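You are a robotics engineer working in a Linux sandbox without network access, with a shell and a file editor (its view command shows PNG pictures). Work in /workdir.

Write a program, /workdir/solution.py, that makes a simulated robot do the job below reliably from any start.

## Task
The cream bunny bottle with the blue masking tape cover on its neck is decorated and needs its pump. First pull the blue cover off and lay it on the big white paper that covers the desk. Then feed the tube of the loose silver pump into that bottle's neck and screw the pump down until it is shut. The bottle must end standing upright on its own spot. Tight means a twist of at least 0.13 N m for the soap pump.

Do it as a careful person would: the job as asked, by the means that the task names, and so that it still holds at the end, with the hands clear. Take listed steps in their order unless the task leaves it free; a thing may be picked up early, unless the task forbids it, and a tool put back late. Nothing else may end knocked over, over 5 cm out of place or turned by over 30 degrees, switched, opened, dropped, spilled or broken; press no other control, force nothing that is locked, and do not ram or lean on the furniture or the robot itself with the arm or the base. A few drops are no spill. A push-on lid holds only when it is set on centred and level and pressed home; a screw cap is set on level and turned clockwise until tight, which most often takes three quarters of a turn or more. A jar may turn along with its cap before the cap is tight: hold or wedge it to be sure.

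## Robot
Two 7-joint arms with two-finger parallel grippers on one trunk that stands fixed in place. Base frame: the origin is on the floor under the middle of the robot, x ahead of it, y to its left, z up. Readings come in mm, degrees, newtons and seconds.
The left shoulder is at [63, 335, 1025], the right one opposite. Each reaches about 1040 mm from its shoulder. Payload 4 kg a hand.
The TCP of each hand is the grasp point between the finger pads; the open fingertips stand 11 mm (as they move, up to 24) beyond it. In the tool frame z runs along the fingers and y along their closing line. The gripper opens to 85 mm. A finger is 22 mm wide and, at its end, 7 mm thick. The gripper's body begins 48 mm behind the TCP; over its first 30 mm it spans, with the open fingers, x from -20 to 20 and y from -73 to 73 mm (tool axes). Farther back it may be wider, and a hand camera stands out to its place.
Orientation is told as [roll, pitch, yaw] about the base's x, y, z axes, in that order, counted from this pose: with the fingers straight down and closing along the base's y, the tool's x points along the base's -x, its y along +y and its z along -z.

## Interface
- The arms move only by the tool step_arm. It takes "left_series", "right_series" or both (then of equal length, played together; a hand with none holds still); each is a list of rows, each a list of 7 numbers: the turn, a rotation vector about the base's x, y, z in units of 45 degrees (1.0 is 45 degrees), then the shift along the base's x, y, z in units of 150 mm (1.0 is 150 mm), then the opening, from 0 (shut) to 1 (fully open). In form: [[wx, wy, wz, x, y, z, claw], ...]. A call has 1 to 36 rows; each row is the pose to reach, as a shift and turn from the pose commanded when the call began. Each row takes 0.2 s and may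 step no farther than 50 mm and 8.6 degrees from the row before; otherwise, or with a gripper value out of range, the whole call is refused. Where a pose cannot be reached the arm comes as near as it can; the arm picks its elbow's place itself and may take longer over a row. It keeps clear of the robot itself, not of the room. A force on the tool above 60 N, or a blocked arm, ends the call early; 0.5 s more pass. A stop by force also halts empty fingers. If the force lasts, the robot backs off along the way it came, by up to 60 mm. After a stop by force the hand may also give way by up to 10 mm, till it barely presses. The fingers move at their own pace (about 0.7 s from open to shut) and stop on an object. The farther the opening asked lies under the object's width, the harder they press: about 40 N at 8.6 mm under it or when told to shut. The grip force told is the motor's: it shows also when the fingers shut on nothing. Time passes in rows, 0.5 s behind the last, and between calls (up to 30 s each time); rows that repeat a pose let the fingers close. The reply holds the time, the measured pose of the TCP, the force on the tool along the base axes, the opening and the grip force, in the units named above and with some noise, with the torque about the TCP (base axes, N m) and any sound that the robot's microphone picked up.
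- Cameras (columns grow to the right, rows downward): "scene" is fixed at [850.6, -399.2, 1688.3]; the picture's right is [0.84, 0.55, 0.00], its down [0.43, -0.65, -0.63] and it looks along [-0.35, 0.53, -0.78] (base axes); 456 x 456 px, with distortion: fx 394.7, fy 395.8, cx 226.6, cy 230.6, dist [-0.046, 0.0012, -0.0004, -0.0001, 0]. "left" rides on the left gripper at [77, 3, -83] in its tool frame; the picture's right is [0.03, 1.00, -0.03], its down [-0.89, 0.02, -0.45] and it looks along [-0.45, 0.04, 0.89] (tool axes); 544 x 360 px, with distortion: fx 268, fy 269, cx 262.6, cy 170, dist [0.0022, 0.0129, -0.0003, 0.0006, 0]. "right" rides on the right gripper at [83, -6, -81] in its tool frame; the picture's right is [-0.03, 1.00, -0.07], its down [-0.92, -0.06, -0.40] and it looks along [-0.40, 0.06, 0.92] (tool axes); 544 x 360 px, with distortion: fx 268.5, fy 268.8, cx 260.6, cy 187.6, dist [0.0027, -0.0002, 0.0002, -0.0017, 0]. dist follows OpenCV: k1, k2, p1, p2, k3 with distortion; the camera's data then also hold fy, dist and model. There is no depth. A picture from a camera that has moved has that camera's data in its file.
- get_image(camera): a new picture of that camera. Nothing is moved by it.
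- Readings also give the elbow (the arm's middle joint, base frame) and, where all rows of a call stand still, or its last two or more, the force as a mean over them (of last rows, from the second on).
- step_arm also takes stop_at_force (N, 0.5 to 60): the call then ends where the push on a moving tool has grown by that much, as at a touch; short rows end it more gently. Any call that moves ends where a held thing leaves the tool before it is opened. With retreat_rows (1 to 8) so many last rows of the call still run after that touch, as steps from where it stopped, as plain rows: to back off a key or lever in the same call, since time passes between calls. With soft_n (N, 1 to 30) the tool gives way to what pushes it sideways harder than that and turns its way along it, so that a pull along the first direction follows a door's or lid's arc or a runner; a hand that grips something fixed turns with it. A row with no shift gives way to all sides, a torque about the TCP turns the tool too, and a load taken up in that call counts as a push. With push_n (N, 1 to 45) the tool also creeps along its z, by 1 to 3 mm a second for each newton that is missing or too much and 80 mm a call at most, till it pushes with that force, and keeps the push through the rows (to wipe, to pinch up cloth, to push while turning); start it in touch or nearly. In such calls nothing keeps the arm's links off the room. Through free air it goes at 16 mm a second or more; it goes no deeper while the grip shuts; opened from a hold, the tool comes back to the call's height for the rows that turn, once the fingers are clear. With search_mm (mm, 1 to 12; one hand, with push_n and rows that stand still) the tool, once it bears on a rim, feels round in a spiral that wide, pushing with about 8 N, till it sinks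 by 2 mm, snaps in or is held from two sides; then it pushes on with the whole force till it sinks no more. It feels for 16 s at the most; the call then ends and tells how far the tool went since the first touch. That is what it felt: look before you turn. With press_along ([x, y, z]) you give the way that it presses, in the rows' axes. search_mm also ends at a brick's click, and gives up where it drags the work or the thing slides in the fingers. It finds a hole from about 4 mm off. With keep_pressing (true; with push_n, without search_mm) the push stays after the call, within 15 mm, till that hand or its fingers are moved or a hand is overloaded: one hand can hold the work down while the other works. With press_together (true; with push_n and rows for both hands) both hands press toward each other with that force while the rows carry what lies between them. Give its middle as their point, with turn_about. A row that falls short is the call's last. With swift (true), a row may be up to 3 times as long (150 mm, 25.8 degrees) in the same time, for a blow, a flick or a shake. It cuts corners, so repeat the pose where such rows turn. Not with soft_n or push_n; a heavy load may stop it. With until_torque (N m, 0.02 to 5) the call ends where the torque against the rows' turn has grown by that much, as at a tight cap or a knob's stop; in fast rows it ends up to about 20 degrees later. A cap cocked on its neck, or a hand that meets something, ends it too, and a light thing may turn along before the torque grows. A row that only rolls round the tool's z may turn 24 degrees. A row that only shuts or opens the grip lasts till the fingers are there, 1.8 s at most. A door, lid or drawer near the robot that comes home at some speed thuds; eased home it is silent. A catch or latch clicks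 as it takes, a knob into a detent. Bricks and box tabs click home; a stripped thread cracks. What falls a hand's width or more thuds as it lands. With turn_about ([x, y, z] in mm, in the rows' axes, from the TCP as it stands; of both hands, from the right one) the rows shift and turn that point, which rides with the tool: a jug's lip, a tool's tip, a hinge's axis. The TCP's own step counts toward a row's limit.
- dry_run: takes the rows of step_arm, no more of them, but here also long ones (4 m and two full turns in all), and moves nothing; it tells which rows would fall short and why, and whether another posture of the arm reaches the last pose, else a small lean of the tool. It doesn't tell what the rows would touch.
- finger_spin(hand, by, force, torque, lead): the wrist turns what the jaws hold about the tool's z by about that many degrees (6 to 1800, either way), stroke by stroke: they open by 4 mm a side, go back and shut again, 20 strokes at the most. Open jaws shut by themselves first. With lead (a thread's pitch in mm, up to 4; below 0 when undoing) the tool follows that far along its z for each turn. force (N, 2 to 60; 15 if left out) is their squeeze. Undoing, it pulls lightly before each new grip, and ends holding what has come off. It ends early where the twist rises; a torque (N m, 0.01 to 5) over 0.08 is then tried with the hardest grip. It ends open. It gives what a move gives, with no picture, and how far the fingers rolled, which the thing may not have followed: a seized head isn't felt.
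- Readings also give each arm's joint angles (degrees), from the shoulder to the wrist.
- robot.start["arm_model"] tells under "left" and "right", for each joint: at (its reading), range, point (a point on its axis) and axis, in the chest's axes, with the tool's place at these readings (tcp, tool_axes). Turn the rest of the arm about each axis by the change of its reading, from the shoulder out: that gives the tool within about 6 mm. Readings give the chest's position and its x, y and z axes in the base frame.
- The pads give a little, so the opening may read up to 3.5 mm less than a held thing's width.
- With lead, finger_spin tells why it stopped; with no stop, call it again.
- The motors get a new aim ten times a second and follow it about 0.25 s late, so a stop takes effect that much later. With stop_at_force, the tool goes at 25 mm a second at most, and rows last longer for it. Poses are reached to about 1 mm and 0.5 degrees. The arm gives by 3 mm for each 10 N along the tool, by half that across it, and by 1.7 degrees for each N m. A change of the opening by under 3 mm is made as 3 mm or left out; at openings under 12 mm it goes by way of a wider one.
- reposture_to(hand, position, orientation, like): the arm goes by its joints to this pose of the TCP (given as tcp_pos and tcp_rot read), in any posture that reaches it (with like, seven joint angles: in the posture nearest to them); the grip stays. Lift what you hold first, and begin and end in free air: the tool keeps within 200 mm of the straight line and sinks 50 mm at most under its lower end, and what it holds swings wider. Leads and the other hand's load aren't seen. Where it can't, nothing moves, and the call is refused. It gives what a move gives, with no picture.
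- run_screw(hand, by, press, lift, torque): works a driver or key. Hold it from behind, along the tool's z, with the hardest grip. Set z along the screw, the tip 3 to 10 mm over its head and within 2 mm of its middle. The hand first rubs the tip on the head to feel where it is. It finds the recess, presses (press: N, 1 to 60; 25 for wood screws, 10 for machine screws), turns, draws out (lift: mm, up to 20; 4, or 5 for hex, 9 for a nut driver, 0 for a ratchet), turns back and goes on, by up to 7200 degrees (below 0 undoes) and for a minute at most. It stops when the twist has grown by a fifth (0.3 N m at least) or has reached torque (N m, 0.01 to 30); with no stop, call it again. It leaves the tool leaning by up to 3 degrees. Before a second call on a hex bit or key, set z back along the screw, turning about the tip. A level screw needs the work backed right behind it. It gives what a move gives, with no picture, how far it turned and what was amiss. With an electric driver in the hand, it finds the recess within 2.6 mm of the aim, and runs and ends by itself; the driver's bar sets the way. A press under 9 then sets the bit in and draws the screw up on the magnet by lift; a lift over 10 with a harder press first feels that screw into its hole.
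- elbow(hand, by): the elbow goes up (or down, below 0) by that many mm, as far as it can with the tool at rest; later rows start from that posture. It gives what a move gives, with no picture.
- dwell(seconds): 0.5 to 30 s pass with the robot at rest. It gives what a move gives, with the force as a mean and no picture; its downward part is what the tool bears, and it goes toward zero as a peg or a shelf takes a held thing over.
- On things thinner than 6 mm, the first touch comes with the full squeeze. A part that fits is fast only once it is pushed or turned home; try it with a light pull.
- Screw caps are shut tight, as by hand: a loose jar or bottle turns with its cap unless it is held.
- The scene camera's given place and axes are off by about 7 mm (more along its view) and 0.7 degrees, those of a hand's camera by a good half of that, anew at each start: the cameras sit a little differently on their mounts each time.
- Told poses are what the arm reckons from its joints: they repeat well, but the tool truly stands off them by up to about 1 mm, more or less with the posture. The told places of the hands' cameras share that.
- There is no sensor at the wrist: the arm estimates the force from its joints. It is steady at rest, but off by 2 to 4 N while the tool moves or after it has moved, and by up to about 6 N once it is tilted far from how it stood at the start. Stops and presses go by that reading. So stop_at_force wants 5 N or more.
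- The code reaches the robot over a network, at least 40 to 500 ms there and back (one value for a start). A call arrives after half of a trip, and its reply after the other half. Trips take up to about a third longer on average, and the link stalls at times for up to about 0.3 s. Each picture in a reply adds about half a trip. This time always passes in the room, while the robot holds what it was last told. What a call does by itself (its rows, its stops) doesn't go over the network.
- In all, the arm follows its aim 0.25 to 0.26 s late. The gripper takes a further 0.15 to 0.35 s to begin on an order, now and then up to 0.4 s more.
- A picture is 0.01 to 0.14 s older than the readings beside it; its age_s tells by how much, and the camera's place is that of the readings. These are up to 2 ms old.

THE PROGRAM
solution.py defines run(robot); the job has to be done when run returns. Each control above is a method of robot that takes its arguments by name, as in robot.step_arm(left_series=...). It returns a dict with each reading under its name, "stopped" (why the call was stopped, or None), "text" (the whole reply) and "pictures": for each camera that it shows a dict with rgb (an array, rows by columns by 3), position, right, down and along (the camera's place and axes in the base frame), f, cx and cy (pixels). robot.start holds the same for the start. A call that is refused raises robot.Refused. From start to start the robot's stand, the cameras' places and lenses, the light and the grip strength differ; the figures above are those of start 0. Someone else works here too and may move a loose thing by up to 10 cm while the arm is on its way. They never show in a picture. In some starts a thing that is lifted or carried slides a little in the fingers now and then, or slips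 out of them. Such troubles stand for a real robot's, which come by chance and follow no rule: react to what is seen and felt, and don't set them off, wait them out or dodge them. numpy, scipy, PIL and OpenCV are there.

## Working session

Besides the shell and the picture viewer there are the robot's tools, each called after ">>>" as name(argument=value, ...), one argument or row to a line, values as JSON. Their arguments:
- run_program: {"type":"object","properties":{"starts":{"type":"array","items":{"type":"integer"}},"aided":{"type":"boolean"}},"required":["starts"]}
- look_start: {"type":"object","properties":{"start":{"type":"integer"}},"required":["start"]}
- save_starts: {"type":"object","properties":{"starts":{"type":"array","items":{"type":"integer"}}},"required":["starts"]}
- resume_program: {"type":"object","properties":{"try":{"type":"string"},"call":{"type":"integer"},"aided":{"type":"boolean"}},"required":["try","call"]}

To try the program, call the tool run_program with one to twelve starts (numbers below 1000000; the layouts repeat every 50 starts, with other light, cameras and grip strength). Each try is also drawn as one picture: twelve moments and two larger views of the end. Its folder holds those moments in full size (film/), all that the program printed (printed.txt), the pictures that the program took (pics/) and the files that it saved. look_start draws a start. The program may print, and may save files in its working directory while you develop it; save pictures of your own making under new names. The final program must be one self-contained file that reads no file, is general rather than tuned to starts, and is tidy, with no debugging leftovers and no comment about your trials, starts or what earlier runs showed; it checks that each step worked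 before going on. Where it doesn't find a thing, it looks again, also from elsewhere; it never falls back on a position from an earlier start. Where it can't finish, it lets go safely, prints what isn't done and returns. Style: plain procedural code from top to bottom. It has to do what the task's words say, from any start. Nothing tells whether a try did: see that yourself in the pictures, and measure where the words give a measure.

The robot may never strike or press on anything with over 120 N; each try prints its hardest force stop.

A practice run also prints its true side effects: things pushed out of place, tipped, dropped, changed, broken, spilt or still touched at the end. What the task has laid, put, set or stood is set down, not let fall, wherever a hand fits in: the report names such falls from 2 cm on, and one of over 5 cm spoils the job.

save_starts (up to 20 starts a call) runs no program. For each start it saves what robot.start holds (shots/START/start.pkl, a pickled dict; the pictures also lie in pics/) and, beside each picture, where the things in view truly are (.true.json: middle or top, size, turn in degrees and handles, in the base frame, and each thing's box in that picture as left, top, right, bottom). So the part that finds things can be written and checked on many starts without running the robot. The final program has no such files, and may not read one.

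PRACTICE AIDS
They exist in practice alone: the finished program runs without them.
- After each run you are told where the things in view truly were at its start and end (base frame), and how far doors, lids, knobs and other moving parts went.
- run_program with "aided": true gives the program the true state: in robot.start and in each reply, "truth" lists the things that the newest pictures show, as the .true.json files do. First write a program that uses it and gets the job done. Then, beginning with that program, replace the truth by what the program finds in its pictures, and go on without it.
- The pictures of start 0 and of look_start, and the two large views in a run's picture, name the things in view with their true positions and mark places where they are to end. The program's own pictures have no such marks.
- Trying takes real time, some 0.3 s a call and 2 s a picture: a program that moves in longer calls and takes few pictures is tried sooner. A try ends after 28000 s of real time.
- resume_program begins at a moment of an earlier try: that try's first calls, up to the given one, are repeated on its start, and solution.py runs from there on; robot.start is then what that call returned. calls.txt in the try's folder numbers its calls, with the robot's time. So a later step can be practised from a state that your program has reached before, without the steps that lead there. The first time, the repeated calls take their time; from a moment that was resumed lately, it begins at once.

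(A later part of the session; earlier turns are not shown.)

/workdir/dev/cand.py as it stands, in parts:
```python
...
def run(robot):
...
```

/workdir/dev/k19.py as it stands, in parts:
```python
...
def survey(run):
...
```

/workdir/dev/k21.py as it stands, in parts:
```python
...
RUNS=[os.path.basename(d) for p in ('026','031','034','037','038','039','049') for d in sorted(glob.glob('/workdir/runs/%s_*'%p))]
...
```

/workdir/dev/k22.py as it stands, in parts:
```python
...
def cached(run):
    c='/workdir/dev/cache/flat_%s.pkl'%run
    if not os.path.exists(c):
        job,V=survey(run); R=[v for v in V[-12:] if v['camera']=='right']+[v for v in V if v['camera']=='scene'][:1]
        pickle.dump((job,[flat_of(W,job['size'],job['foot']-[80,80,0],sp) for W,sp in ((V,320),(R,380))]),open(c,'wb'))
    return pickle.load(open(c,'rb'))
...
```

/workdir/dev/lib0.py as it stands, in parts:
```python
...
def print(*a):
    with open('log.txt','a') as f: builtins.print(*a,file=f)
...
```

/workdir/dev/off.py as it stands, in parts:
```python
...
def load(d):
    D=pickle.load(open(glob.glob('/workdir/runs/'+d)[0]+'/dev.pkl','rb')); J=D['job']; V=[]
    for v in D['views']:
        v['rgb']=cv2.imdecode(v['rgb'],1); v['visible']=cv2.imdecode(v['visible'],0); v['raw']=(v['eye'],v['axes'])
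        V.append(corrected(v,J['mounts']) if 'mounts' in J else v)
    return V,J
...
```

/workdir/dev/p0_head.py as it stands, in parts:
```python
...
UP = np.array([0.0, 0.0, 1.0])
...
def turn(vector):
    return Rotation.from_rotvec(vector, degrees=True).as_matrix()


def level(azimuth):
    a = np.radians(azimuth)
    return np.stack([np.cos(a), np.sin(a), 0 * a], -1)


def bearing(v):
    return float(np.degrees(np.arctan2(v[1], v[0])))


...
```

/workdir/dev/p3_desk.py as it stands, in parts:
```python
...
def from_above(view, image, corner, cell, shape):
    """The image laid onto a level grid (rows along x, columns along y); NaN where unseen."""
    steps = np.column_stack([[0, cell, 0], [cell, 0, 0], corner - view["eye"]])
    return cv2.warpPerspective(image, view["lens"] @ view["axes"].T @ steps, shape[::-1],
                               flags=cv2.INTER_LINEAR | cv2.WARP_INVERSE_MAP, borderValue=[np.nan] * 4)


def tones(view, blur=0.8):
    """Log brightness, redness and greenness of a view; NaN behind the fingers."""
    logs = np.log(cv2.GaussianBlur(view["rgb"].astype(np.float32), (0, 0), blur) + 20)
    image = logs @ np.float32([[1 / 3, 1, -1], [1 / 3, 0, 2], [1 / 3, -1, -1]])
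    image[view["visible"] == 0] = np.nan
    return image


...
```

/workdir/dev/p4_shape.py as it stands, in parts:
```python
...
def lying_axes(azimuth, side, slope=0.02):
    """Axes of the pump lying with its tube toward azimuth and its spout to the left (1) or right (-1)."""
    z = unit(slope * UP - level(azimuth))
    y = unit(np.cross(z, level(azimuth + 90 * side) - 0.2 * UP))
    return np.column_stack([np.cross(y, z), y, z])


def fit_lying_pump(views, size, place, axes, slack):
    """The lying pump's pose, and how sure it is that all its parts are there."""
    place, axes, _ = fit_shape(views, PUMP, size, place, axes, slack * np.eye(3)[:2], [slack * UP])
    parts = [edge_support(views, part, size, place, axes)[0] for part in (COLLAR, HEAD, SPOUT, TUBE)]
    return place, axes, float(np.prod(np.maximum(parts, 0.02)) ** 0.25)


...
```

```bash
cd /workdir && cat dev/p4_shape.py && cat dev/k19.py dev/k22.py
```

```text
# ---------------------------------------------------------------- fitting shapes to edges

# Rods (from, to, radius). The pump counts from the middle of its collar, with its
# spout along x and its head up z; the bottle counts from the middle of its mouth.
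COLLAR = [((0, 0, -7.5), (0, 0, 7.5), 15.4)]
HEAD = [((0, 0, 7.5), (0, 0, 14), 6.3), ((0, 0, 14), (0, 0, 30), 3.5),
        ((0, 0, 30), (0, 0, 37), 10), ((0, 0, 37), (0, 0, 42), 10.8)]
SPOUT = [((10, 0, 37), (48, 0, 37), 2.8)]
TUBE = [((0, 0, -22), (0, 0, -7.5), 4.8), ((0, 0, -121), (0, 0, -22), 2.25)]
PUMP = COLLAR + HEAD + SPOUT + TUBE
NECK = [((0, 0, -16), (0, 0, 0), 12.5), ((0, 0, -0.1), (0, 0, 0), 9.5)]


def edge_field(view):
    """Edge strength (0 to 1) times the cosine and sine of twice the edge's normal angle."""
    if "edges" not in view:
        image = tones(view, 0.7) * np.float32([1, 0.6, 0.4])
        gx, gy = cv2.Sobel(image, -1, 1, 0), cv2.Sobel(image, -1, 0, 1)
        field = np.dstack([(gx * gx - gy * gy).sum(2), (2 * gx * gy).sum(2)])
        view["edges"] = np.nan_to_num(field / ((gx * gx + gy * gy).sum(2, keepdims=True) + 0.06))
    return view["edges"]


def outline(rods, eye):
    """Points and tangents of the sides and rims of rods that an eye can see."""
    points, tangents = [], []
    for start, end, radius in rods:
        axis, length = unit(end - start), np.linalg.norm(end - start)
        side = np.cross(axis, eye - start)
        front, sine = unit(np.cross(side, axis)), min(1.0, radius / np.linalg.norm(side))
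        for sign in (-1, 1):
            line = np.linspace(start, end, int(length / 1.5) + 2)[1:-1]
            points.append(line + radius * (sine * front + sign * np.sqrt(1 - sine ** 2) * unit(side)))
            tangents.append(np.tile(axis, (len(line), 1)))
        if radius > 6:
            spokes = level(np.linspace(0, 360, int(4 * radius), endpoint=False)) @ [front, unit(side), axis]
            points += [start + radius * spokes, end + radius * spokes]
            tangents += [np.cross(axis, spokes)] * 2
    points, tangents = np.vstack(points), np.vstack(tangents)
    sight = points[:, None] + unit(eye - points)[:, None] * np.geomspace(1, 130, 30)[:, None]
    clear = np.ones(len(points), bool)
    for start, end, radius in rods:
        along = (sight - start) @ unit(end - start)
        within = ((sight - start) ** 2).sum(2) - along ** 2 < (radius - 0.15) ** 2
        clear &= ~(within & (along > 0) & (along < np.linalg.norm(end - start))).any(1)
    return points[clear], tangents[clear]


def edge_support(views, rods, size, place, axes, changes=np.zeros((1, 6)), blur=0.3):
    """How well the pictures show the outline, for each small change (shift, turn) of its pose."""
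    rods = [(np.multiply(a, size), np.multiply(b, size), radius * size) for a, b, radius in rods]
    total, count = np.zeros(len(changes)), 0
    for view in views:
        points, tangents = (each @ axes.T for each in outline(rods, (view["eye"] - place) @ axes))
        pixels = project(view, place + points)
        shown = ndimage.map_coordinates(view["visible"], pixels.T[::-1], order=0) > 0
        if shown.any():
            du, dv = unit(project(view, place + points + tangents) - pixels)[shown].T
            moved = place + changes[:, None, :3] + points[shown] @ turn(-changes[:, 3:])
            softness = max(0.6, blur * view["lens"][0, 0] / np.linalg.norm(place - view["eye"]))
            found = cv2.remap(cv2.GaussianBlur(edge_field(view), (0, 0), softness),
                              project(view, moved).astype(np.float32), None, cv2.INTER_LINEAR)
            total += found[..., 0] @ (dv * dv - du * du) - found[..., 1] @ (2 * du * dv)
        count += max(shown.sum(), 0.5 * len(shown), 1)
    return total / count


def fit_shape(views, rods, size, place, axes, shifts=(), turns=()):
    """The pose, within about the given shifts and turns, that the pictures support best."""
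    freedoms = np.array([[*s, 0, 0, 0] for s in shifts] + [[0, 0, 0, *t] for t in turns], float)
    random = np.random.default_rng(0)
    state, spread = np.zeros(len(freedoms)), np.eye(len(freedoms))
    for blur in np.geomspace(2.0, 0.3, 10):
        steps = random.multivariate_normal(0 * state, spread, 500)
        merit = edge_support(views, rods, size, place, axes, steps @ freedoms, blur)
        best = steps[np.argsort(merit - 0.003 * ((state + steps) ** 2).sum(1))[-30:]]
        step, spread = best[-10:].mean(0), 0.2 * spread + np.atleast_2d(np.cov(best.T))
        state, place, axes = state + step, place + (step @ freedoms)[:3], turn((step @ freedoms)[3:]) @ axes
    return place, axes, edge_support(views, rods, size, place, axes)[0]


def lying_axes(azimuth, side, slope=0.02):
    """Axes of the pump lying with its tube toward azimuth and its spout to the left (1) or right (-1)."""
    z = unit(slope * UP - level(azimuth))
    y = unit(np.cross(z, level(azimuth + 90 * side) - 0.2 * UP))
    return np.column_stack([np.cross(y, z), y, z])


def fit_lying_pump(views, size, place, axes, slack):
    """The lying pump's pose, and how sure it is that all its parts are there."""
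    place, axes, _ = fit_shape(views, PUMP, size, place, axes, slack * np.eye(3)[:2], [slack * UP])
    parts = [edge_support(views, part, size, place, axes)[0] for part in (COLLAR, HEAD, SPOUT, TUBE)]
    return place, axes, float(np.prod(np.maximum(parts, 0.02)) ** 0.25)


def find_lying_pump(views, size, centre, span):
    """Search the desk within span of centre for the pump's outline, in every direction."""
    cell, count = 2.0, int(span)
    corner = centre + [-span, -span, 15.3 * size]
    field, seen = 0, 0
    for view in views:
        flat = from_above(view, tones(view), corner, cell, (count, count)) * np.float32([1, 0.6, 0.4])
        gx, gy = cv2.Sobel(flat, -1, 0, 1), cv2.Sobel(flat, -1, 1, 0)
        edges = ((gx + 1j * gy) ** 2).sum(2) * (1 / ((gx * gx + gy * gy).sum(2) + 0.15))
        field, seen = field + np.nan_to_num(edges), seen + np.isfinite(edges)
    padded = (count + 80, count + 80)
    spectrum = np.fft.fft2(field / np.maximum(seen, 0.4 * len(views)), padded)
    best, poses = np.zeros((count, count)), np.zeros((count, count, 2))
    for azimuth, side in itertools.product(range(0, 360, 5), (-1, 1)):
        axes, match = lying_axes(azimuth, side), 1
        for part in (COLLAR + HEAD, SPOUT, TUBE):
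            rods = [(np.multiply(a, size), np.multiply(b, size), radius * size) for a, b, radius in part]
            points, tangents = (each @ axes.T for each in outline(rods, 500 * UP @ axes))
            stencil = np.zeros(padded, complex)
            np.add.at(stencil, tuple(np.rint(-points.T[:2] / cell).astype(int)), -(tangents @ [1, -1j, 0]) ** 2)
            response = np.fft.ifft2(spectrum * np.fft.fft2(stencil)).real[:count, :count]
            match = match * np.maximum(response / len(points), 0.02)
        poses[match > best] = azimuth, side
        best = np.maximum(best, match)
    peaks = np.argwhere(best == ndimage.maximum_filter(best, 9))
    peaks = peaks[np.argsort(-best[tuple(peaks.T)])[:4]]
    # The pump rests on its collar and either on the end of its tube or on its head.
    fits = [fit_lying_pump(views, size, corner + [i * cell, j * cell, 0], lying_axes(*poses[i, j], slope), 2.5)
            for (i, j), slope in itertools.product(peaks, (0.02, -0.14))]
    return max(fits, key=lambda fit: fit[2])


# survey views of any run (aided or not) from its pics/, cached
import sys,glob,json,os,pickle,importlib.util,warnings
import numpy as np, cv2
warnings.simplefilter('ignore'); np.set_printoptions(precision=2,suppress=True,linewidth=200)
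src=''.join(l for f in sorted(glob.glob('/workdir/dev/p[0-9]_*.py')) for l in open(f) if not l.rstrip().endswith('#D'))
import types; S=types.ModuleType('S'); exec(src,S.__dict__)
def view(run,name):
    d='/workdir/runs/%s/pics/'%run; cam=name.split('_')[1]
    p=json.load(open(d+name+'.json')); p['rgb']=cv2.imread(d+name+'.png')[...,::-1]; tool=None
    ax=lambda p:np.column_stack([p[k] for k in ('right','down','along')])
    if cam!='scene':
        R=ax(p)@ax(json.load(open(d+'000_%s.json'%cam))).T@S.FINGERS_DOWN
        tool=np.array(p['position'])-R@[80,0,-82],R
    return S.make_view(cam,p,tool)
def names(run): return [os.path.basename(f)[:-4] for f in sorted(glob.glob('/workdir/runs/%s/pics/*.png'%run)) if '/000_' not in f]
def survey(run):
    N=names(run); k=[i for i,n in enumerate(N[:12]) if 'scene' in n][-1]
    V=[view(run,n) for n in N[:k+13]]; c='/workdir/dev/cache/sv_%s.pkl'%run
    if os.path.exists(c): job=pickle.load(open(c,'rb'))
    else:
        job={'mounts':S.calibrate(V)}; W=[S.corrected(v,job['mounts']) for v in V]
        cover=S.find_cover(W,needed=3); job['foot']=np.r_[cover[:2],S.find_desk_height(W,cover)]; job['size']=(cover[2]-job['foot'][2])/139
        pickle.dump(job,open(c,'wb'))
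    return job,[S.corrected(v,job['mounts']) for v in V]
def parts(V,s,c,A): return np.array([S.edge_support(V,p,s,c,A)[0] for p in (S.COLLAR,S.HEAD,S.SPOUT,S.TUBE)])
if __name__=='__main__':
    job,V=survey(sys.argv[1]); print(job)
    f=S.fit_lying_pump
    def g(*a):
        r=f(*a); print(a[2],round(S.bearing(-a[3][:,2])),'->',r[0],round(S.bearing(-r[1][:,2])),round(r[2],2),parts(V,job['size'],*r[:2])); return r
    S.fit_lying_pump=g
    S.find_lying_pump(V,job['size'],job['foot']-[80,80,0],320)
    for dz in (-6,-3,0,3,6): g(V,job['size'],np.array([709,-142,job['foot'][2]+15.3*job['size']+dz]),S.lying_axes(-3,1),2.5)
import sys,time; sys.path.insert(0,'/workdir/dev')
from k21 import *
import itertools
from scipy import ndimage
def flat_of(views,size,centre,span):
    cell,count=2.0,int(span); corner=centre+[-span,-span,15.3*size]
    st=np.array([S.from_above(v,S.tones(v),corner,cell,(count,count)) for v in views])
    return corner,np.nanmean(st,0)*np.float32([1,.6,.4]),S.middle(st)*np.float32([1,.6,.4]),np.isfinite(st[...,0]).sum(0)
def cached(run):
    c='/workdir/dev/cache/flat_%s.pkl'%run
    if not os.path.exists(c):
        job,V=survey(run); R=[v for v in V[-12:] if v['camera']=='right']+[v for v in V if v['camera']=='scene'][:1]
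        pickle.dump((job,[flat_of(W,job['size'],job['foot']-[80,80,0],sp) for W,sp in ((V,320),(R,380))]),open(c,'wb'))
    return pickle.load(open(c,'rb'))
if __name__=='__main__':
    from tile import tile
    ims=[]
    for r in RUNS: cached(r)
    for r in ('049_start175','031_start102'):
        job,F=cached(r)
        for f in F:
            for im in f[1:3]:
                t=np.nan_to_num(im/np.float32([1,.6,.4]))@np.linalg.inv(np.float32([[1/3,1,-1],[1/3,0,2],[1/3,-1,-1]]))
                k=(len(t)-200)//2; ims.append(np.clip(np.exp(t)-20,0,255).astype(np.uint8)[k:k+200,k:k+200,::-1])
    tile(ims,4,1.5)
```

View /workdir/dev/t.png

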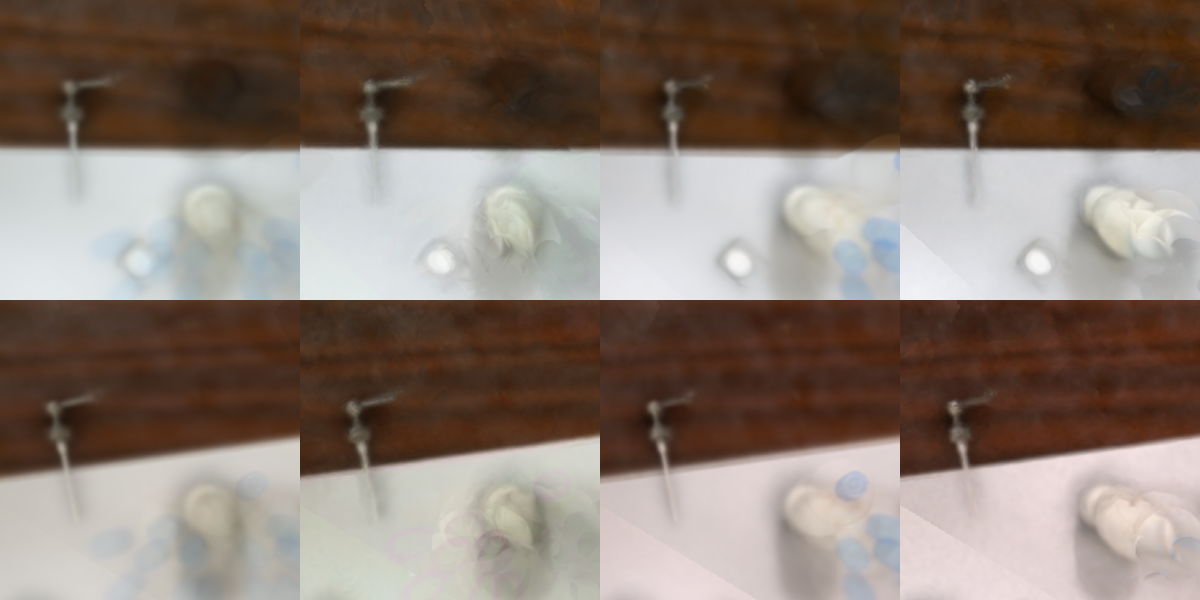

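```bash
cd /workdir && cat dev/k21.py && sed -n 1,140p dev/p8_pump.py && grep -n "def from_above" -A22 dev/p*.py && grep -n "def tones" -A10 dev/p*.py && grep -n "def middle" -A8 dev/p*.py; wc -l solution.py
```

```text
import sys; sys.path.insert(0,'/workdir/dev')
from k19 import *
cv2.setNumThreads(1)
RUNS=[os.path.basename(d) for p in ('026','031','034','037','038','039','049') for d in sorted(glob.glob('/workdir/runs/%s_*'%p))]
def one(run):
    job,V=survey(run); F=[]; f=S.fit_lying_pump
    def g(*a): F.append(f(*a)); return F[-1]
    S.fit_lying_pump=g; c,A,s=S.find_lying_pump(V,job['size'],job['foot']-[80,80,0],320); S.fit_lying_pump=f
    if run=='049_start175': c,A,s=f(V,job['size'],np.array([709,-142,741.]),S.lying_axes(-3,1),2.5)
    pickle.dump((c,A),open('/workdir/dev/cache/pump_%s.pkl'%run,'wb'))
    bad=[x[2] for x in F if np.linalg.norm(x[0]-c)>12 or x[1][:,2]@A[:,2]<.95]
    print(run[9:],round(s,2),parts(V,job['size'],c,A),round(max(bad+[0]),2),flush=True)
if __name__=='__main__':
    import multiprocessing as mp
    with mp.Pool(2) as p: p.map(one,RUNS,1)
# ---------------------------------------------------------------- setting the pump in

def collar_grasp(collar, azimuth, back=0.0, lean=0.0):
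    """The right hand's pose at the standing collar, or drawn back from it."""
    axes = attitude(azimuth, SIDE_PITCH + lean)
    return collar + (COLLAR_BITE + 0.25 * back) * UP - back * level(azimuth) - 13 * axes[:, 2], axes


def choose_stroke(job):
    """The azimuths between which the right hand has room to swing round the neck."""
    collar = on_bottle(job, COLLAR_SHUT)
    azimuths = np.arange(round(job["left azimuth"]) + 80, 96, 3)
    costs = [crowding(job, "right", [collar_grasp(collar, a, back) for back in (0, 25, 50, 70)]
                      + [collar_grasp(collar + 70 * level(a - 90) + 50 * UP, a, 30)]) for a in azimuths]
    spans = [(max(costs[i:j + 1]) - 0.6 * (azimuths[j] - azimuths[i])
              + 0.004 * (azimuths[j] + azimuths[i] - 80) ** 2, j, i)
             for i, j in itertools.combinations(range(len(azimuths)), 2) if 20 <= azimuths[j] - azimuths[i] <= 54]
    _, first, last = min(spans)
    log("stroke", azimuths[first], azimuths[last], azimuths[0], np.round(costs))  #D
    return float(azimuths[first]), float(azimuths[last])


def measure_mouth(job):
    """Find the middle of the open mouth with the hand turned as it will be to set the pump in."""
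    mouth = on_bottle(job, NECK_TOP)
    place, axes = collar_grasp(mouth, job["stroke"][0])
    job["opening"]["right"] = 85
    travel(job, "right", place + 60 * UP - 50 * axes[:, 2], axes)
    views = [look(job, "right")]
    for shift in (50 * UP - 60 * level(job["stroke"][0] + 50), 12 * UP):
        arrive(job, "right", place + shift, axes, pace=25)
        views.append(look(job, "right"))
    fits = [fit_shape(views, NECK, job["size"], mouth, np.eye(3), slack * np.eye(3)) for slack in (2, 5)]
    found, _, support = max(fits, key=lambda fit: fit[2])
    log("mouth", found - mouth, support, dev_mouth(found))  #D
    require(support > 0.3, "the open mouth is not to be made out")
    return np.r_[found[:2], mouth[2]]


def pump_grasp(collar, pump_axes, pitch=90 - SIDE_PITCH, camera_up=False):
    """The right hand's pose at the lying collar; by default such that the pump can be set in."""
    axes = attitude(bearing(-pump_axes[:, 2]), pitch + np.degrees(pump_axes[2, 2]), camera_up)
    return collar + COLLAR_BITE * pump_axes[:, 2] - 13 * axes[:, 2], axes


def pick_cost(job, *grasp):
    return crowding(job, "right", way_in(job, "right", *pump_grasp(*grasp), 0), True)


def lost_pump(job, views):
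    """The collar of the lying pump, or None; near its first place less proof will do."""
    home = np.r_[job["pump home"][0][:2], job["foot"][2]]
    near = find_lying_pump(views, job["size"], home, 140)
    far = find_lying_pump(views, job["size"], job["foot"] - [80, 80, 0], 380)
    log("lost pump", near[2], far[2], dev_pump(*near[:2])[:50], dev_pump(*far[:2]))  #D
    if max(near[2] + 0.03, far[2]) < 0.2:
        return None
    job["pump"] = (near if near[2] + 0.03 > far[2] else far)[:2]
    return job["pump"][0]


def pick_pump(job, *style):
    """Take the lying pump by its collar, looking again on the way down, and lift it."""
    job["opening"]["right"], views = 60, []
    place, axes = pump_grasp(*job["pump"], *style)
    log("pick", pick_cost(job, *job["pump"], *style), style)  #D
    travel(job, "right", raised(job, "right", place, axes, place[2] + 150), axes)
    for height in (60, 20, 0):
        views = views[-1:] + [look(job, "right")]
        collar, pump_axes, support = fit_lying_pump(views, job["size"], *job["pump"], 2)
        log("pump seen", collar - job["pump"][0], support, edge_support(views[-1:], PUMP, job["size"], collar, pump_axes)[0], dev_pump(collar, pump_axes))  #D
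        require(support > 0.2 and edge_support(views[-1:], PUMP, job["size"], collar, pump_axes)[0] > 0.25,
                "the pump is not where it lay")
        job["pump"] = collar, pump_axes
        place, axes = pump_grasp(collar, pump_axes, *style)
        arrive(job, "right", place + height * UP, axes, pace=10, stop_at_force=14)
    job["collar width"] = grip(job, "right", 0)
    require(abs(job["collar width"] - COLLAR_WIDTH * job["size"]) < 4, "the fingers missed the pump's collar")
    place, axes = job["rest"] = pose(job, "right")
    job["held"] = (collar - place) @ axes * [1, 0, 1], axes.T @ pump_axes
    nudge(job, "right", 60 * UP, pace=12)


def fetch_pump(job):
    """Carry a pump that lies awkwardly back to where it lay at first."""
    collar, pump_axes = job["pump"]
    home, home_axes = job["pump home"]
    choices = []
    for style, askew in itertools.product([(pitch, True) for pitch in range(45, 106, 15)]
                                          + [(pitch, False) for pitch in range(75, 136, 15)], range(-90, 91, 15)):
        goal = home, turn((bearing(home_axes[:, 2]) + askew - bearing(pump_axes[:, 2])) * UP) @ pump_axes
        cost = pick_cost(job, collar, pump_axes, *style) + pick_cost(job, *goal, *style)
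        if cost < pick_cost(job, home, home_axes) + 150:
            choices.append((cost + 0.1 * pick_cost(job, *goal) + 0.3 * abs(askew), style, goal))
    require(choices, "the pump lies out of reach")
    _, style, goal = min(choices, key=lambda choice: choice[0])
    pick_pump(job, *style)
    place, axes = job["rest"] = pump_grasp(*goal, *style)
    travel(job, "right", place + 60 * UP, axes)
    set_down(job, "pump")
    job["pump"] = goal


def held_pump(job):
    """Collar and axes of the pump in the right hand."""
    place, axes = pose(job, "right")
    return place + axes @ job["held"][0], axes @ job["held"][1]


def measure_held_pump(job):
    """See how the pump sits in the right hand, where it may have slid."""
    require(abs(gap(job, "right") - job["collar width"]) < 5, "the pump's collar slipped out of the fingers")
    place, axes = pose(job, "right")
    views, (collar, pump_axes) = [look(job, "right")], held_pump(job)
    log("held before", dev_pump(collar, pump_axes))  #D
    turns = np.array([1.5 * axes[:, 1], 2 * pump_axes[:, 2], 0.08 * bearing(job["held"][1][:, 2]) * axes[:, 2]])
    fits = [fit_shape(views, PUMP, job["size"], collar, pump_axes, axes.T * [[slack], [0.7], [slack]], slack * turns)
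            for slack in (1.2, 4, 8)]
    collar, pump_axes, support = fits[int(np.argmax([fit[2] for fit in fits] + np.array([0.04, 0, 0])))]
    log("held", job["held"][0], (collar - place) @ axes, np.array([fit[2] for fit in fits]), dev_pump(collar, pump_axes))  #D
    require(support > 0.2, "the pump is not to be made out in the hand")
    job["held"] = (collar - place) @ axes, axes.T @ pump_axes


def upright_pose(job, collar, lean=0):
    """The right hand's pose that holds the pump upright, but for lean, with its collar at a place."""
    offset, stem = job["held"][0], job["held"][1][:, 2]
    pitch = np.degrees(np.arcsin(-stem[2]))
    require(-10 < pitch - SIDE_PITCH < 20 and abs(bearing(stem)) < 25, "the pump has swung round in the fingers")
    axes = attitude(job["stroke"][0], pitch + lean) @ turn(-bearing(stem) * UP)
    return collar - axes @ offset, axes


def feed_tube(job):
    """Hang the pump over the mouth and lower the tube through it."""
    mouth, length = job["mouth"], TUBE_LENGTH * job["size"]
    travel(job, "right", *upright_pose(job, mouth + (length + 30) * UP), load=70)
    for aside in np.outer([0, 0, 5, -5], level(job["stroke"][0])):
        for height in (25, 10):
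            measure_held_pump(job)
dev/p3_desk.py:3:def from_above(view, image, corner, cell, shape):
dev/p3_desk.py-4-    """The image laid onto a level grid (rows along x, columns along y); NaN where unseen."""
dev/p3_desk.py-5-    steps = np.column_stack([[0, cell, 0], [cell, 0, 0], corner - view["eye"]])
dev/p3_desk.py-6-    return cv2.warpPerspective(image, view["lens"] @ view["axes"].T @ steps, shape[::-1],
dev/p3_desk.py-7-                               flags=cv2.INTER_LINEAR | cv2.WARP_INVERSE_MAP, borderValue=[np.nan] * 4)
dev/p3_desk.py-8-
dev/p3_desk.py-9-
dev/p3_desk.py-10-def tones(view, blur=0.8):
dev/p3_desk.py-11-    """Log brightness, redness and greenness of a view; NaN behind the fingers."""
dev/p3_desk.py-12-    logs = np.log(cv2.GaussianBlur(view["rgb"].astype(np.float32), (0, 0), blur) + 20)
dev/p3_desk.py-13-    image = logs @ np.float32([[1 / 3, 1, -1], [1 / 3, 0, 2], [1 / 3, -1, -1]])
dev/p3_desk.py-14-    image[view["visible"] == 0] = np.nan
dev/p3_desk.py-15-    return image
dev/p3_desk.py-16-
dev/p3_desk.py-17-
dev/p3_desk.py-18-def find_desk_height(views, cover):
dev/p3_desk.py-19-    """The height at which the grain of the desk lines up best in all views."""
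dev/p3_desk.py-20-    images = [tones(v)[..., 0].copy() for v in views]
dev/p3_desk.py-21-    heights = cover[2] - np.arange(115.0, 175.0)
dev/p3_desk.py-22-    scores = []
dev/p3_desk.py-23-    for z in heights:
dev/p3_desk.py-24-        total, own = 0, 0
dev/p3_desk.py-25-        for view, image in zip(views, images):
dev/p3_desk.py:10:def tones(view, blur=0.8):
dev/p3_desk.py-11-    """Log brightness, redness and greenness of a view; NaN behind the fingers."""
dev/p3_desk.py-12-    logs = np.log(cv2.GaussianBlur(view["rgb"].astype(np.float32), (0, 0), blur) + 20)
dev/p3_desk.py-13-    image = logs @ np.float32([[1 / 3, 1, -1], [1 / 3, 0, 2], [1 / 3, -1, -1]])
dev/p3_desk.py-14-    image[view["visible"] == 0] = np.nan
dev/p3_desk.py-15-    return image
dev/p3_desk.py-16-
dev/p3_desk.py-17-
dev/p3_desk.py-18-def find_desk_height(views, cover):
dev/p3_desk.py-19-    """The height at which the grain of the desk lines up best in all views."""
dev/p3_desk.py-20-    images = [tones(v)[..., 0].copy() for v in views]
dev/p3_desk.py:36:def middle(stack):
dev/p3_desk.py-37-    """The median along the first axis, leaving out NaN."""
dev/p3_desk.py-38-    known = np.isfinite(stack).sum(0, keepdims=True)
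dev/p3_desk.py-39-    return np.take_along_axis(np.sort(stack, 0), known // 2, 0)[0]
dev/p3_desk.py-40-
dev/p3_desk.py-41-
dev/p3_desk.py-42-def match_exposures(views, corner, cell, shape):
dev/p3_desk.py-43-    """The views' tones, shifted to agree on wood and on paper, and their common plan."""
dev/p3_desk.py-44-    images = [tones(v, 1.2) for v in views]
1418 solution.py
```

```bash
cd /workdir && cat > dev/k23.py <<'EOF'
import sys,time; sys.path.insert(0,'/workdir/dev')
from k22 import *
K=float(os.environ.get('K',0.1)); WH=int(os.environ.get('WH',1)); FL=float(os.environ.get('FL',0.05))
def ridges(flat,axis,reach):
    smooth=cv2.blur(flat,(1,7) if axis==0 else (7,1))
    a,b=(smooth-np.roll(smooth,s,1-axis) for s in (reach,-reach))
    dot=lambda a,b:np.einsum('ijk,ijk->ij',a,b)
    st=np.maximum(dot(a,b),0)/np.sqrt(np.maximum(dot(a,a),dot(b,b))+1e-6)
    return st/(st+K)+FL
def cands(flat,corner,size):
    n=len(flat); mid=(n-1)/2; out=[]; cell=2/size
    flat=np.nan_to_num(flat)
    c=lambda mm:int(round(mm/cell))
    for az in range(0,360,4):
        R=S.turn(az*S.UP)[:2,:2]   # rows along tube direction
        M=np.column_stack([R[::-1,::-1],(mid-R@[mid,mid])[::-1]])
        t=cv2.warpAffine(flat,M,(n,n),flags=cv2.INTER_LINEAR|cv2.WARP_INVERSE_MAP,borderMode=cv2.BORDER_REPLICATE)
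        thin,wide,cross=ridges(t,0,4),ridges(cv2.blur(t,(9,1)),0,13),ridges(t,1,4)
        tube=np.mean([np.roll(thin,-c(z),0) for z in range(30,115,14)],0)
        body=(np.roll(thin,-c(16),0)+np.roll(thin,c(21),0))/2
        base=tube*body*wide
        for side in (-1,1):
            m=base*np.mean([np.roll(cross,(c(37),-side*c(x)),(0,1)) for x in (22,36)],0)
            for k in range(3):
                i,j=np.unravel_index(m.argmax(),m.shape)
                out.append((m[i,j]**.25,corner[:2]+2*(mid+R@[i-mid,j-mid]),az,side)); m[max(i-12,0):i+13,max(j-12,0):j+13]=0
    return sorted(out,key=lambda o:-o[0])
def ev(run):
    job,F=cached(run); c,A=pickle.load(open('/workdir/dev/cache/pump_%s.pkl'%run,'rb')); az=S.bearing(-A[:,2]); res=[]
    for f in F:
        C=cands(f[WH].astype(np.float32),f[0],job['size'])
        good=[np.linalg.norm(o[1]-c[:2])<9 and abs((o[2]-az+180)%360-180)<10 for o in C]
        far=[np.linalg.norm(o[1]-c[:2])>20 or abs((o[2]-az+180)%360-180)>25 for o in C]
        g=C[good.index(True)] if any(good) else (0,c[:2],az,0); b=C[far.index(True)]
        res+=[g[0],b[0],np.linalg.norm(g[1]-c[:2]),(g[2]-az+180)%360-180,np.linalg.norm(b[1]-c[:2]),g[3]*np.sign(A[:,0]@S.level(az+90))]
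    return res
if __name__=='__main__':
    import multiprocessing as mp
    t0=time.time()
    with mp.Pool(2) as p: R=np.array(p.map(ev,RUNS,1))
    print(time.time()-t0)
    for o in (0,6):
        r=R[:,o:o+6]; k=np.argsort(r[:,0]/r[:,1])
        for i in k[:6]: print(RUNS[i],r[i])
        print('true min',r[:,0].min(),'false max',r[:,1].max(),'median ratio',np.median(r[:,0]/r[:,1]),'dist max',r[:,2].max(),'ang',abs(r[:,3]).max(),'side ok',(r[:,5]>0).sum())
EOF
OMP_NUM_THREADS=1 OPENBLAS_NUM_THREADS=1 python3 dev/k23.py
```

```text
98.58691501617432
031_start112 [  0.7    0.75   1.06   5.18 315.52   1.  ]
049_start165 [  0.78   0.78   1.09   0.05 402.76   1.  ]
039_start164 [  0.71   0.69   1.99   4.73 407.69   1.  ]
026_start88 [  0.75   0.73   1.93   5.38 408.52   1.  ]
034_start115 [  0.77   0.74   1.85   3.75 404.34   1.  ]
034_start123 [  0.71   0.67   0.21   3.3  419.46   1.  ]
true min 0.6957792043685913 false max 0.7807947397232056 median ratio 1.2757811719135685 dist max 4.255829377563539 ang 6.341884287761019 side ok 84
034_start118 [  0.7    0.86   2.59  -0.9  371.25   1.  ]
038_start140 [  0.77   0.86   1.6   -1.23 371.09   1.  ]
049_start168 [  0.7    0.75   3.07  -0.76 336.68   1.  ]
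037_start137 [  0.77   0.83   3.    -1.58 374.49   1.  ]
037_start133 [  0.73   0.77   3.05  -1.29 363.15   1.  ]
026_start95 [  0.71   0.73   2.34   1.79 370.94   1.  ]
true min 0.6545305848121643 false max 0.8579915165901184 median ratio 1.2070287767590333 dist max 5.600535707732899 ang 4.360758530201792 side ok 84
```

```bash
cd /workdir && python3 - <<'EOF'
import re
s=open('dev/k23.py').read()
s=s.replace("def ridges(flat,axis,reach):","def ridges(flat,axis,reach,w):").replace("    return st/(st+K)+FL","    st=st*w\n    return st/(st+K)+FL")
s=s.replace("def cands(flat,corner,size):","def cands(flat,corner,size,w0):")
s=s.replace("        thin,wide,cross=ridges(t,0,4),ridges(cv2.blur(t,(9,1)),0,13),ridges(t,1,4)","        w=cv2.warpAffine(w0,M,(n,n),flags=cv2.INTER_LINEAR|cv2.WARP_INVERSE_MAP)\n        thin,wide,cross=ridges(t,0,4,w),ridges(cv2.blur(t,(9,1)),0,13,w),ridges(t,1,4,w)")
s=s.replace("f[0],job['size'])","f[0],job['size'],np.float32(np.minimum(1,f[3]/(float(os.environ.get('CV',.4))*f[3].max())))**float(os.environ.get('P',1)))")
open('dev/k23.py','w').write(s)
EOF
export OMP_NUM_THREADS=1 OPENBLAS_NUM_THREADS=1; FL=0.02 python3 dev/k23.py; FL=0.02 P=2 CV=0.5 python3 dev/k23.py;  WH=2 FL=0.02 P=2 CV=0.5 python3 dev/k23.py
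```

```text
107.79233312606812
049_start165 [  0.75   0.74   1.09   0.05 402.76   1.  ]
026_start88 [  0.72   0.69   1.93   5.38 408.52   1.  ]
034_start115 [  0.74   0.69   1.85   3.75 404.34   1.  ]
037_start138 [  0.71   0.65   2.23   5.6  408.37   1.  ]
037_start134 [  0.7    0.64   1.06   3.84 201.62   1.  ]
038_start143 [  0.77   0.7    1.37   0.56 296.42   1.  ]
true min 0.6630347967147827 false max 0.7447071075439453 median ratio 1.3972218952523767 dist max 4.255829377563539 ang 6.341884287761019 side ok 84
037_start134 [  0.71   0.72   3.56  -4.16 207.01   1.  ]
039_start152 [  0.73   0.72   2.17  -2.1  222.21   1.  ]
031_start102 [  0.72   0.7    4.16  -2.49 221.25   1.  ]
031_start114 [  0.68   0.64   2.61  -1.31 298.35   1.  ]
037_start136 [  0.66   0.61   3.24   1.62 260.86   1.  ]
026_start89 [  0.73   0.66   1.95   2.08 354.92   1.  ]
true min 0.6227532625198364 false max 0.7230710387229919 median ratio 1.3260753896626432 dist max 5.600535707732899 ang 4.360758530201792 side ok 84
102.39901852607727
049_start165 [  0.75   0.71   1.09   0.05 402.76   1.  ]
037_start134 [  0.7    0.64   1.06   3.84 201.62   1.  ]
026_start88 [  0.72   0.65   1.93   5.38 408.52   1.  ]
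038_start143 [  0.77   0.7    1.37   0.56 296.42   1.  ]
039_start155 [  0.7    0.6    1.34   3.85 220.24   1.  ]
031_start105 [  0.71   0.61   1.66   4.02 222.34   1.  ]
true min 0.6630347967147827 false max 0.7104024887084961 median ratio 1.414651260159581 dist max 4.255829377563539 ang 6.341884287761019 side ok 84
037_start134 [  0.71   0.72   3.56  -4.16 207.01   1.  ]
039_start152 [  0.73   0.72   2.17  -2.1  222.21   1.  ]
031_start102 [  0.72   0.7    4.16  -2.49 221.25   1.  ]
031_start114 [  0.68   0.64   2.61  -1.31 298.35   1.  ]
037_start136 [  0.66   0.61   3.24   1.62 260.86   1.  ]
026_start89 [  0.73   0.66   1.95   2.08 354.92   1.  ]
true min 0.6227532625198364 false max 0.7230710387229919 median ratio 1.3327904249496725 dist max 5.600535707732899 ang 4.360758530201792 side ok 84
107.10813903808594
037_start134 [  0.72   0.67   1.06   3.84 202.54   1.  ]
037_start135 [  0.68   0.6    2.18   3.53 247.14   1.  ]
034_start115 [  0.73   0.65   1.85   3.75 402.57   1.  ]
031_start105 [  0.74   0.62   1.66   4.02 219.63   1.  ]
038_start143 [  0.8    0.67   1.37   0.56 295.16   1.  ]
039_start158 [  0.77   0.65   2.78   4.21 276.8    1.  ]
true min 0.6612803936004639 false max 0.6684240102767944 median ratio 1.3886102750421987 dist max 4.086218904648867 ang 6.707275805685839 side ok 84
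031_start102 [  0.66   0.72   4.16  -2.49 221.25   1.  ]
038_start139 [  0.7    0.71   0.59   1.75 353.     1.  ]
039_start152 [  0.71   0.71   4.14  -2.1  222.21   1.  ]
037_start136 [  0.72   0.68   1.17   1.62 260.86   1.  ]
049_start171 [  0.67   0.61   1.12   1.72 236.57   1.  ]
026_start89 [  0.73   0.65   3.35  -1.92 266.37   1.  ]
true min 0.6415690779685974 false max 0.7216736674308777 median ratio 1.294785138263582 dist max 5.327535361289839 ang 5.292724194314161 side ok 84
```

```bash
cd /workdir && python3 - <<'EOF'
s=open('dev/p4_shape.py').read()
i=s.index("def find_lying_pump")
s=s[:i]+'''def ridges(plan, weight, across, reach):
    """How much (0 to 1) each cell differs in the same way from the cells on both its sides."""
    plan = ndimage.uniform_filter1d(plan, 7, 1 - across)
    one, other = (plan - np.roll(plan, step, across) for step in (reach, -reach))
    larger = np.sqrt(np.maximum((one * one).sum(2), (other * other).sum(2)) + 1e-6)
    contrast = weight * np.maximum((one * other).sum(2), 0) / larger
    return contrast / (contrast + 0.1) + 0.02


def pump_candidates(views, size, centre, span):
    """Likeness, collar, azimuth and spout side of what looks most like the pump within span of centre."""
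    cell, count = 2.0 * size, int(span / size)
    centre, half = centre + 15.3 * size * UP, (count - 1) / 2
    stack = np.array([from_above(view, tones(view), centre - [half * cell, half * cell, 0], cell, (count, count))
                      for view in views])
    coverage = np.minimum(2 * np.isfinite(stack[..., 0]).mean(0), 1) ** 2
    plan = np.dstack([np.nan_to_num(np.nanmean(stack, 0)) * [1, 0.6, 0.4], coverage]).astype(np.float32)
    found = []
    for azimuth in range(0, 360, 4):
        # In the turned plan the tube runs down the rows.
        turned = cv2.warpAffine(plan, cv2.getRotationMatrix2D((half, half), -azimuth, 1), (count, count))
        tone, weight = turned[..., :3], turned[..., 3]
        thin, crosswise = ridges(tone, weight, 1, 4), ridges(tone, weight, 0, 4)
        collar = ridges(ndimage.uniform_filter1d(tone, 9, 1), weight, 1, 13)
        tube, stem = (np.mean([np.roll(thin, -row, 0) for row in rows], 0) for rows in (range(15, 58, 7), (-10, 8)))
        for side in (-1, 1):
            spout = np.mean([np.roll(crosswise, (18, -side * column), (0, 1)) for column in (11, 18)], 0)
            likeness = tube * stem * collar * spout
            row, column = np.unravel_index(likeness.argmax(), likeness.shape)
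            place = centre + cell * ((row - half) * level(azimuth) + (column - half) * level(azimuth + 90))
            found.append((likeness.max() ** 0.25, place, azimuth, side))
    distinct = []
    for each in sorted(found, key=lambda each: -each[0]):
        if all(np.linalg.norm(each[1] - other[1]) > 12 for other in distinct):
            distinct.append(each)
    return distinct[:4]


def find_lying_pump(views, size, centre, span):
    """Collar and axes of the lying pump, and how sure that is."""
    fits = []
    for likeness, place, azimuth, side in pump_candidates(views, size, centre, span):
        # The pump rests on its collar and either on the end of its tube or on its head.
        for slope in (0.02, -0.14):
            collar, axes, support = fit_lying_pump(views, size, place, lying_axes(azimuth, side, slope), 3)
            fits.append((collar, axes, likeness * support ** 0.5))
            FITS.append((collar, axes, likeness, support))  #T
    return max(fits, key=lambda fit: fit[2])


'''
open('dev/p4_shape.py','w').write(s)
EOF
cat > dev/k24.py <<'EOF'
import sys,time; sys.path.insert(0,'/workdir/dev')
from k21 import *
def ev(run):
    job,V=survey(run); R=[v for v in V[-12:] if v['camera']=='right']+[v for v in V if v['camera']=='scene'][:1]
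    c,A=pickle.load(open('/workdir/dev/cache/pump_%s.pkl'%run,'rb')); out=[]
    for W,sp in ((V,380),(R,440)):
        S.FITS=[]; t=time.process_time(); S.find_lying_pump(W,job['size'],job['foot']-[80,80,0],sp)
        out.append([(np.linalg.norm(f[0][:2]-c[:2]),abs((S.bearing(f[1][:,2])-S.bearing(A[:,2])+180)%360-180),f[2],f[3]) for f in S.FITS])
    o=[]
    for F in out:
        g=[f for f in F if f[0]<10 and f[1]<8]; b=[f for f in F if f not in g]; k=lambda f:f[2]*f[3]**.5
        o+=[np.array(max(g,key=k)) if g else None,np.array(max(b,key=k))]
    print(run[9:],*o,round(time.process_time()-t),flush=True); return out
if __name__=='__main__':
    import multiprocessing as mp
    rs=sys.argv[1:] or RUNS
    with mp.Pool(2) as p: O=p.map(ev,rs,1)
    pickle.dump(dict(zip(rs,O)),open('/workdir/dev/cache/k24.pkl','wb'))
EOF
export OMP_NUM_THREADS=1 OPENBLAS_NUM_THREADS=1; time python3 dev/k24.py 049_start175 031_start102 037_start134 039_start164 031_start114 034_start116; grep -n "find_lying_pump\|warnings\|errstate" dev/p*.py
```

```text
102 [0.15 0.21 0.69 0.21] [211.11  16.67   0.56   0.06] [0.04 0.17 0.71 0.21] [212.61  17.7    0.7    0.06] 11
175 [0.9  1.21 0.66 0.19] [261.35  32.67   0.46   0.11] [0.47 3.66 0.66 0.16] [359.42 146.59   0.59   0.15] 12
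164 [0.09 0.14 0.66 0.2 ] [316.88 163.6    0.49   0.08] [1.08 1.23 0.68 0.21] [331.43  82.43   0.56   0.14] 11
134 [0.14 0.06 0.7  0.26] [191.22   2.45   0.47   0.09] [0.6  0.54 0.71 0.25] [204.9    0.44   0.7    0.12] 12
116 [0.1  0.2  0.7  0.21] [452.67  96.76   0.47   0.05] [0.66 0.17 0.62 0.15] [395.75 169.08   0.58   0.16] 12
114 [0.04 0.24 0.69 0.2 ] [316.45 164.95   0.5    0.08] [0.71 1.39 0.68 0.23] [330.16  80.38   0.57   0.13] 13
dev/p0_head.py:10:import warnings
dev/p4_shape.py:134:def find_lying_pump(views, size, centre, span):
dev/p6_plan.py:63:    job["pump"] = job["pump home"] = find_lying_pump(views, job["size"], job["foot"] - [80, 80, 0], 320)[:2]
dev/p8_pump.py:53:    near = find_lying_pump(views, job["size"], home, 140)
dev/p8_pump.py:54:    far = find_lying_pump(views, job["size"], job["foot"] - [80, 80, 0], 380)
dev/p9_run.py:45:    warnings.simplefilter("ignore")
real	1m47.272s
user	3m30.385s
sys	0m0.739s
```

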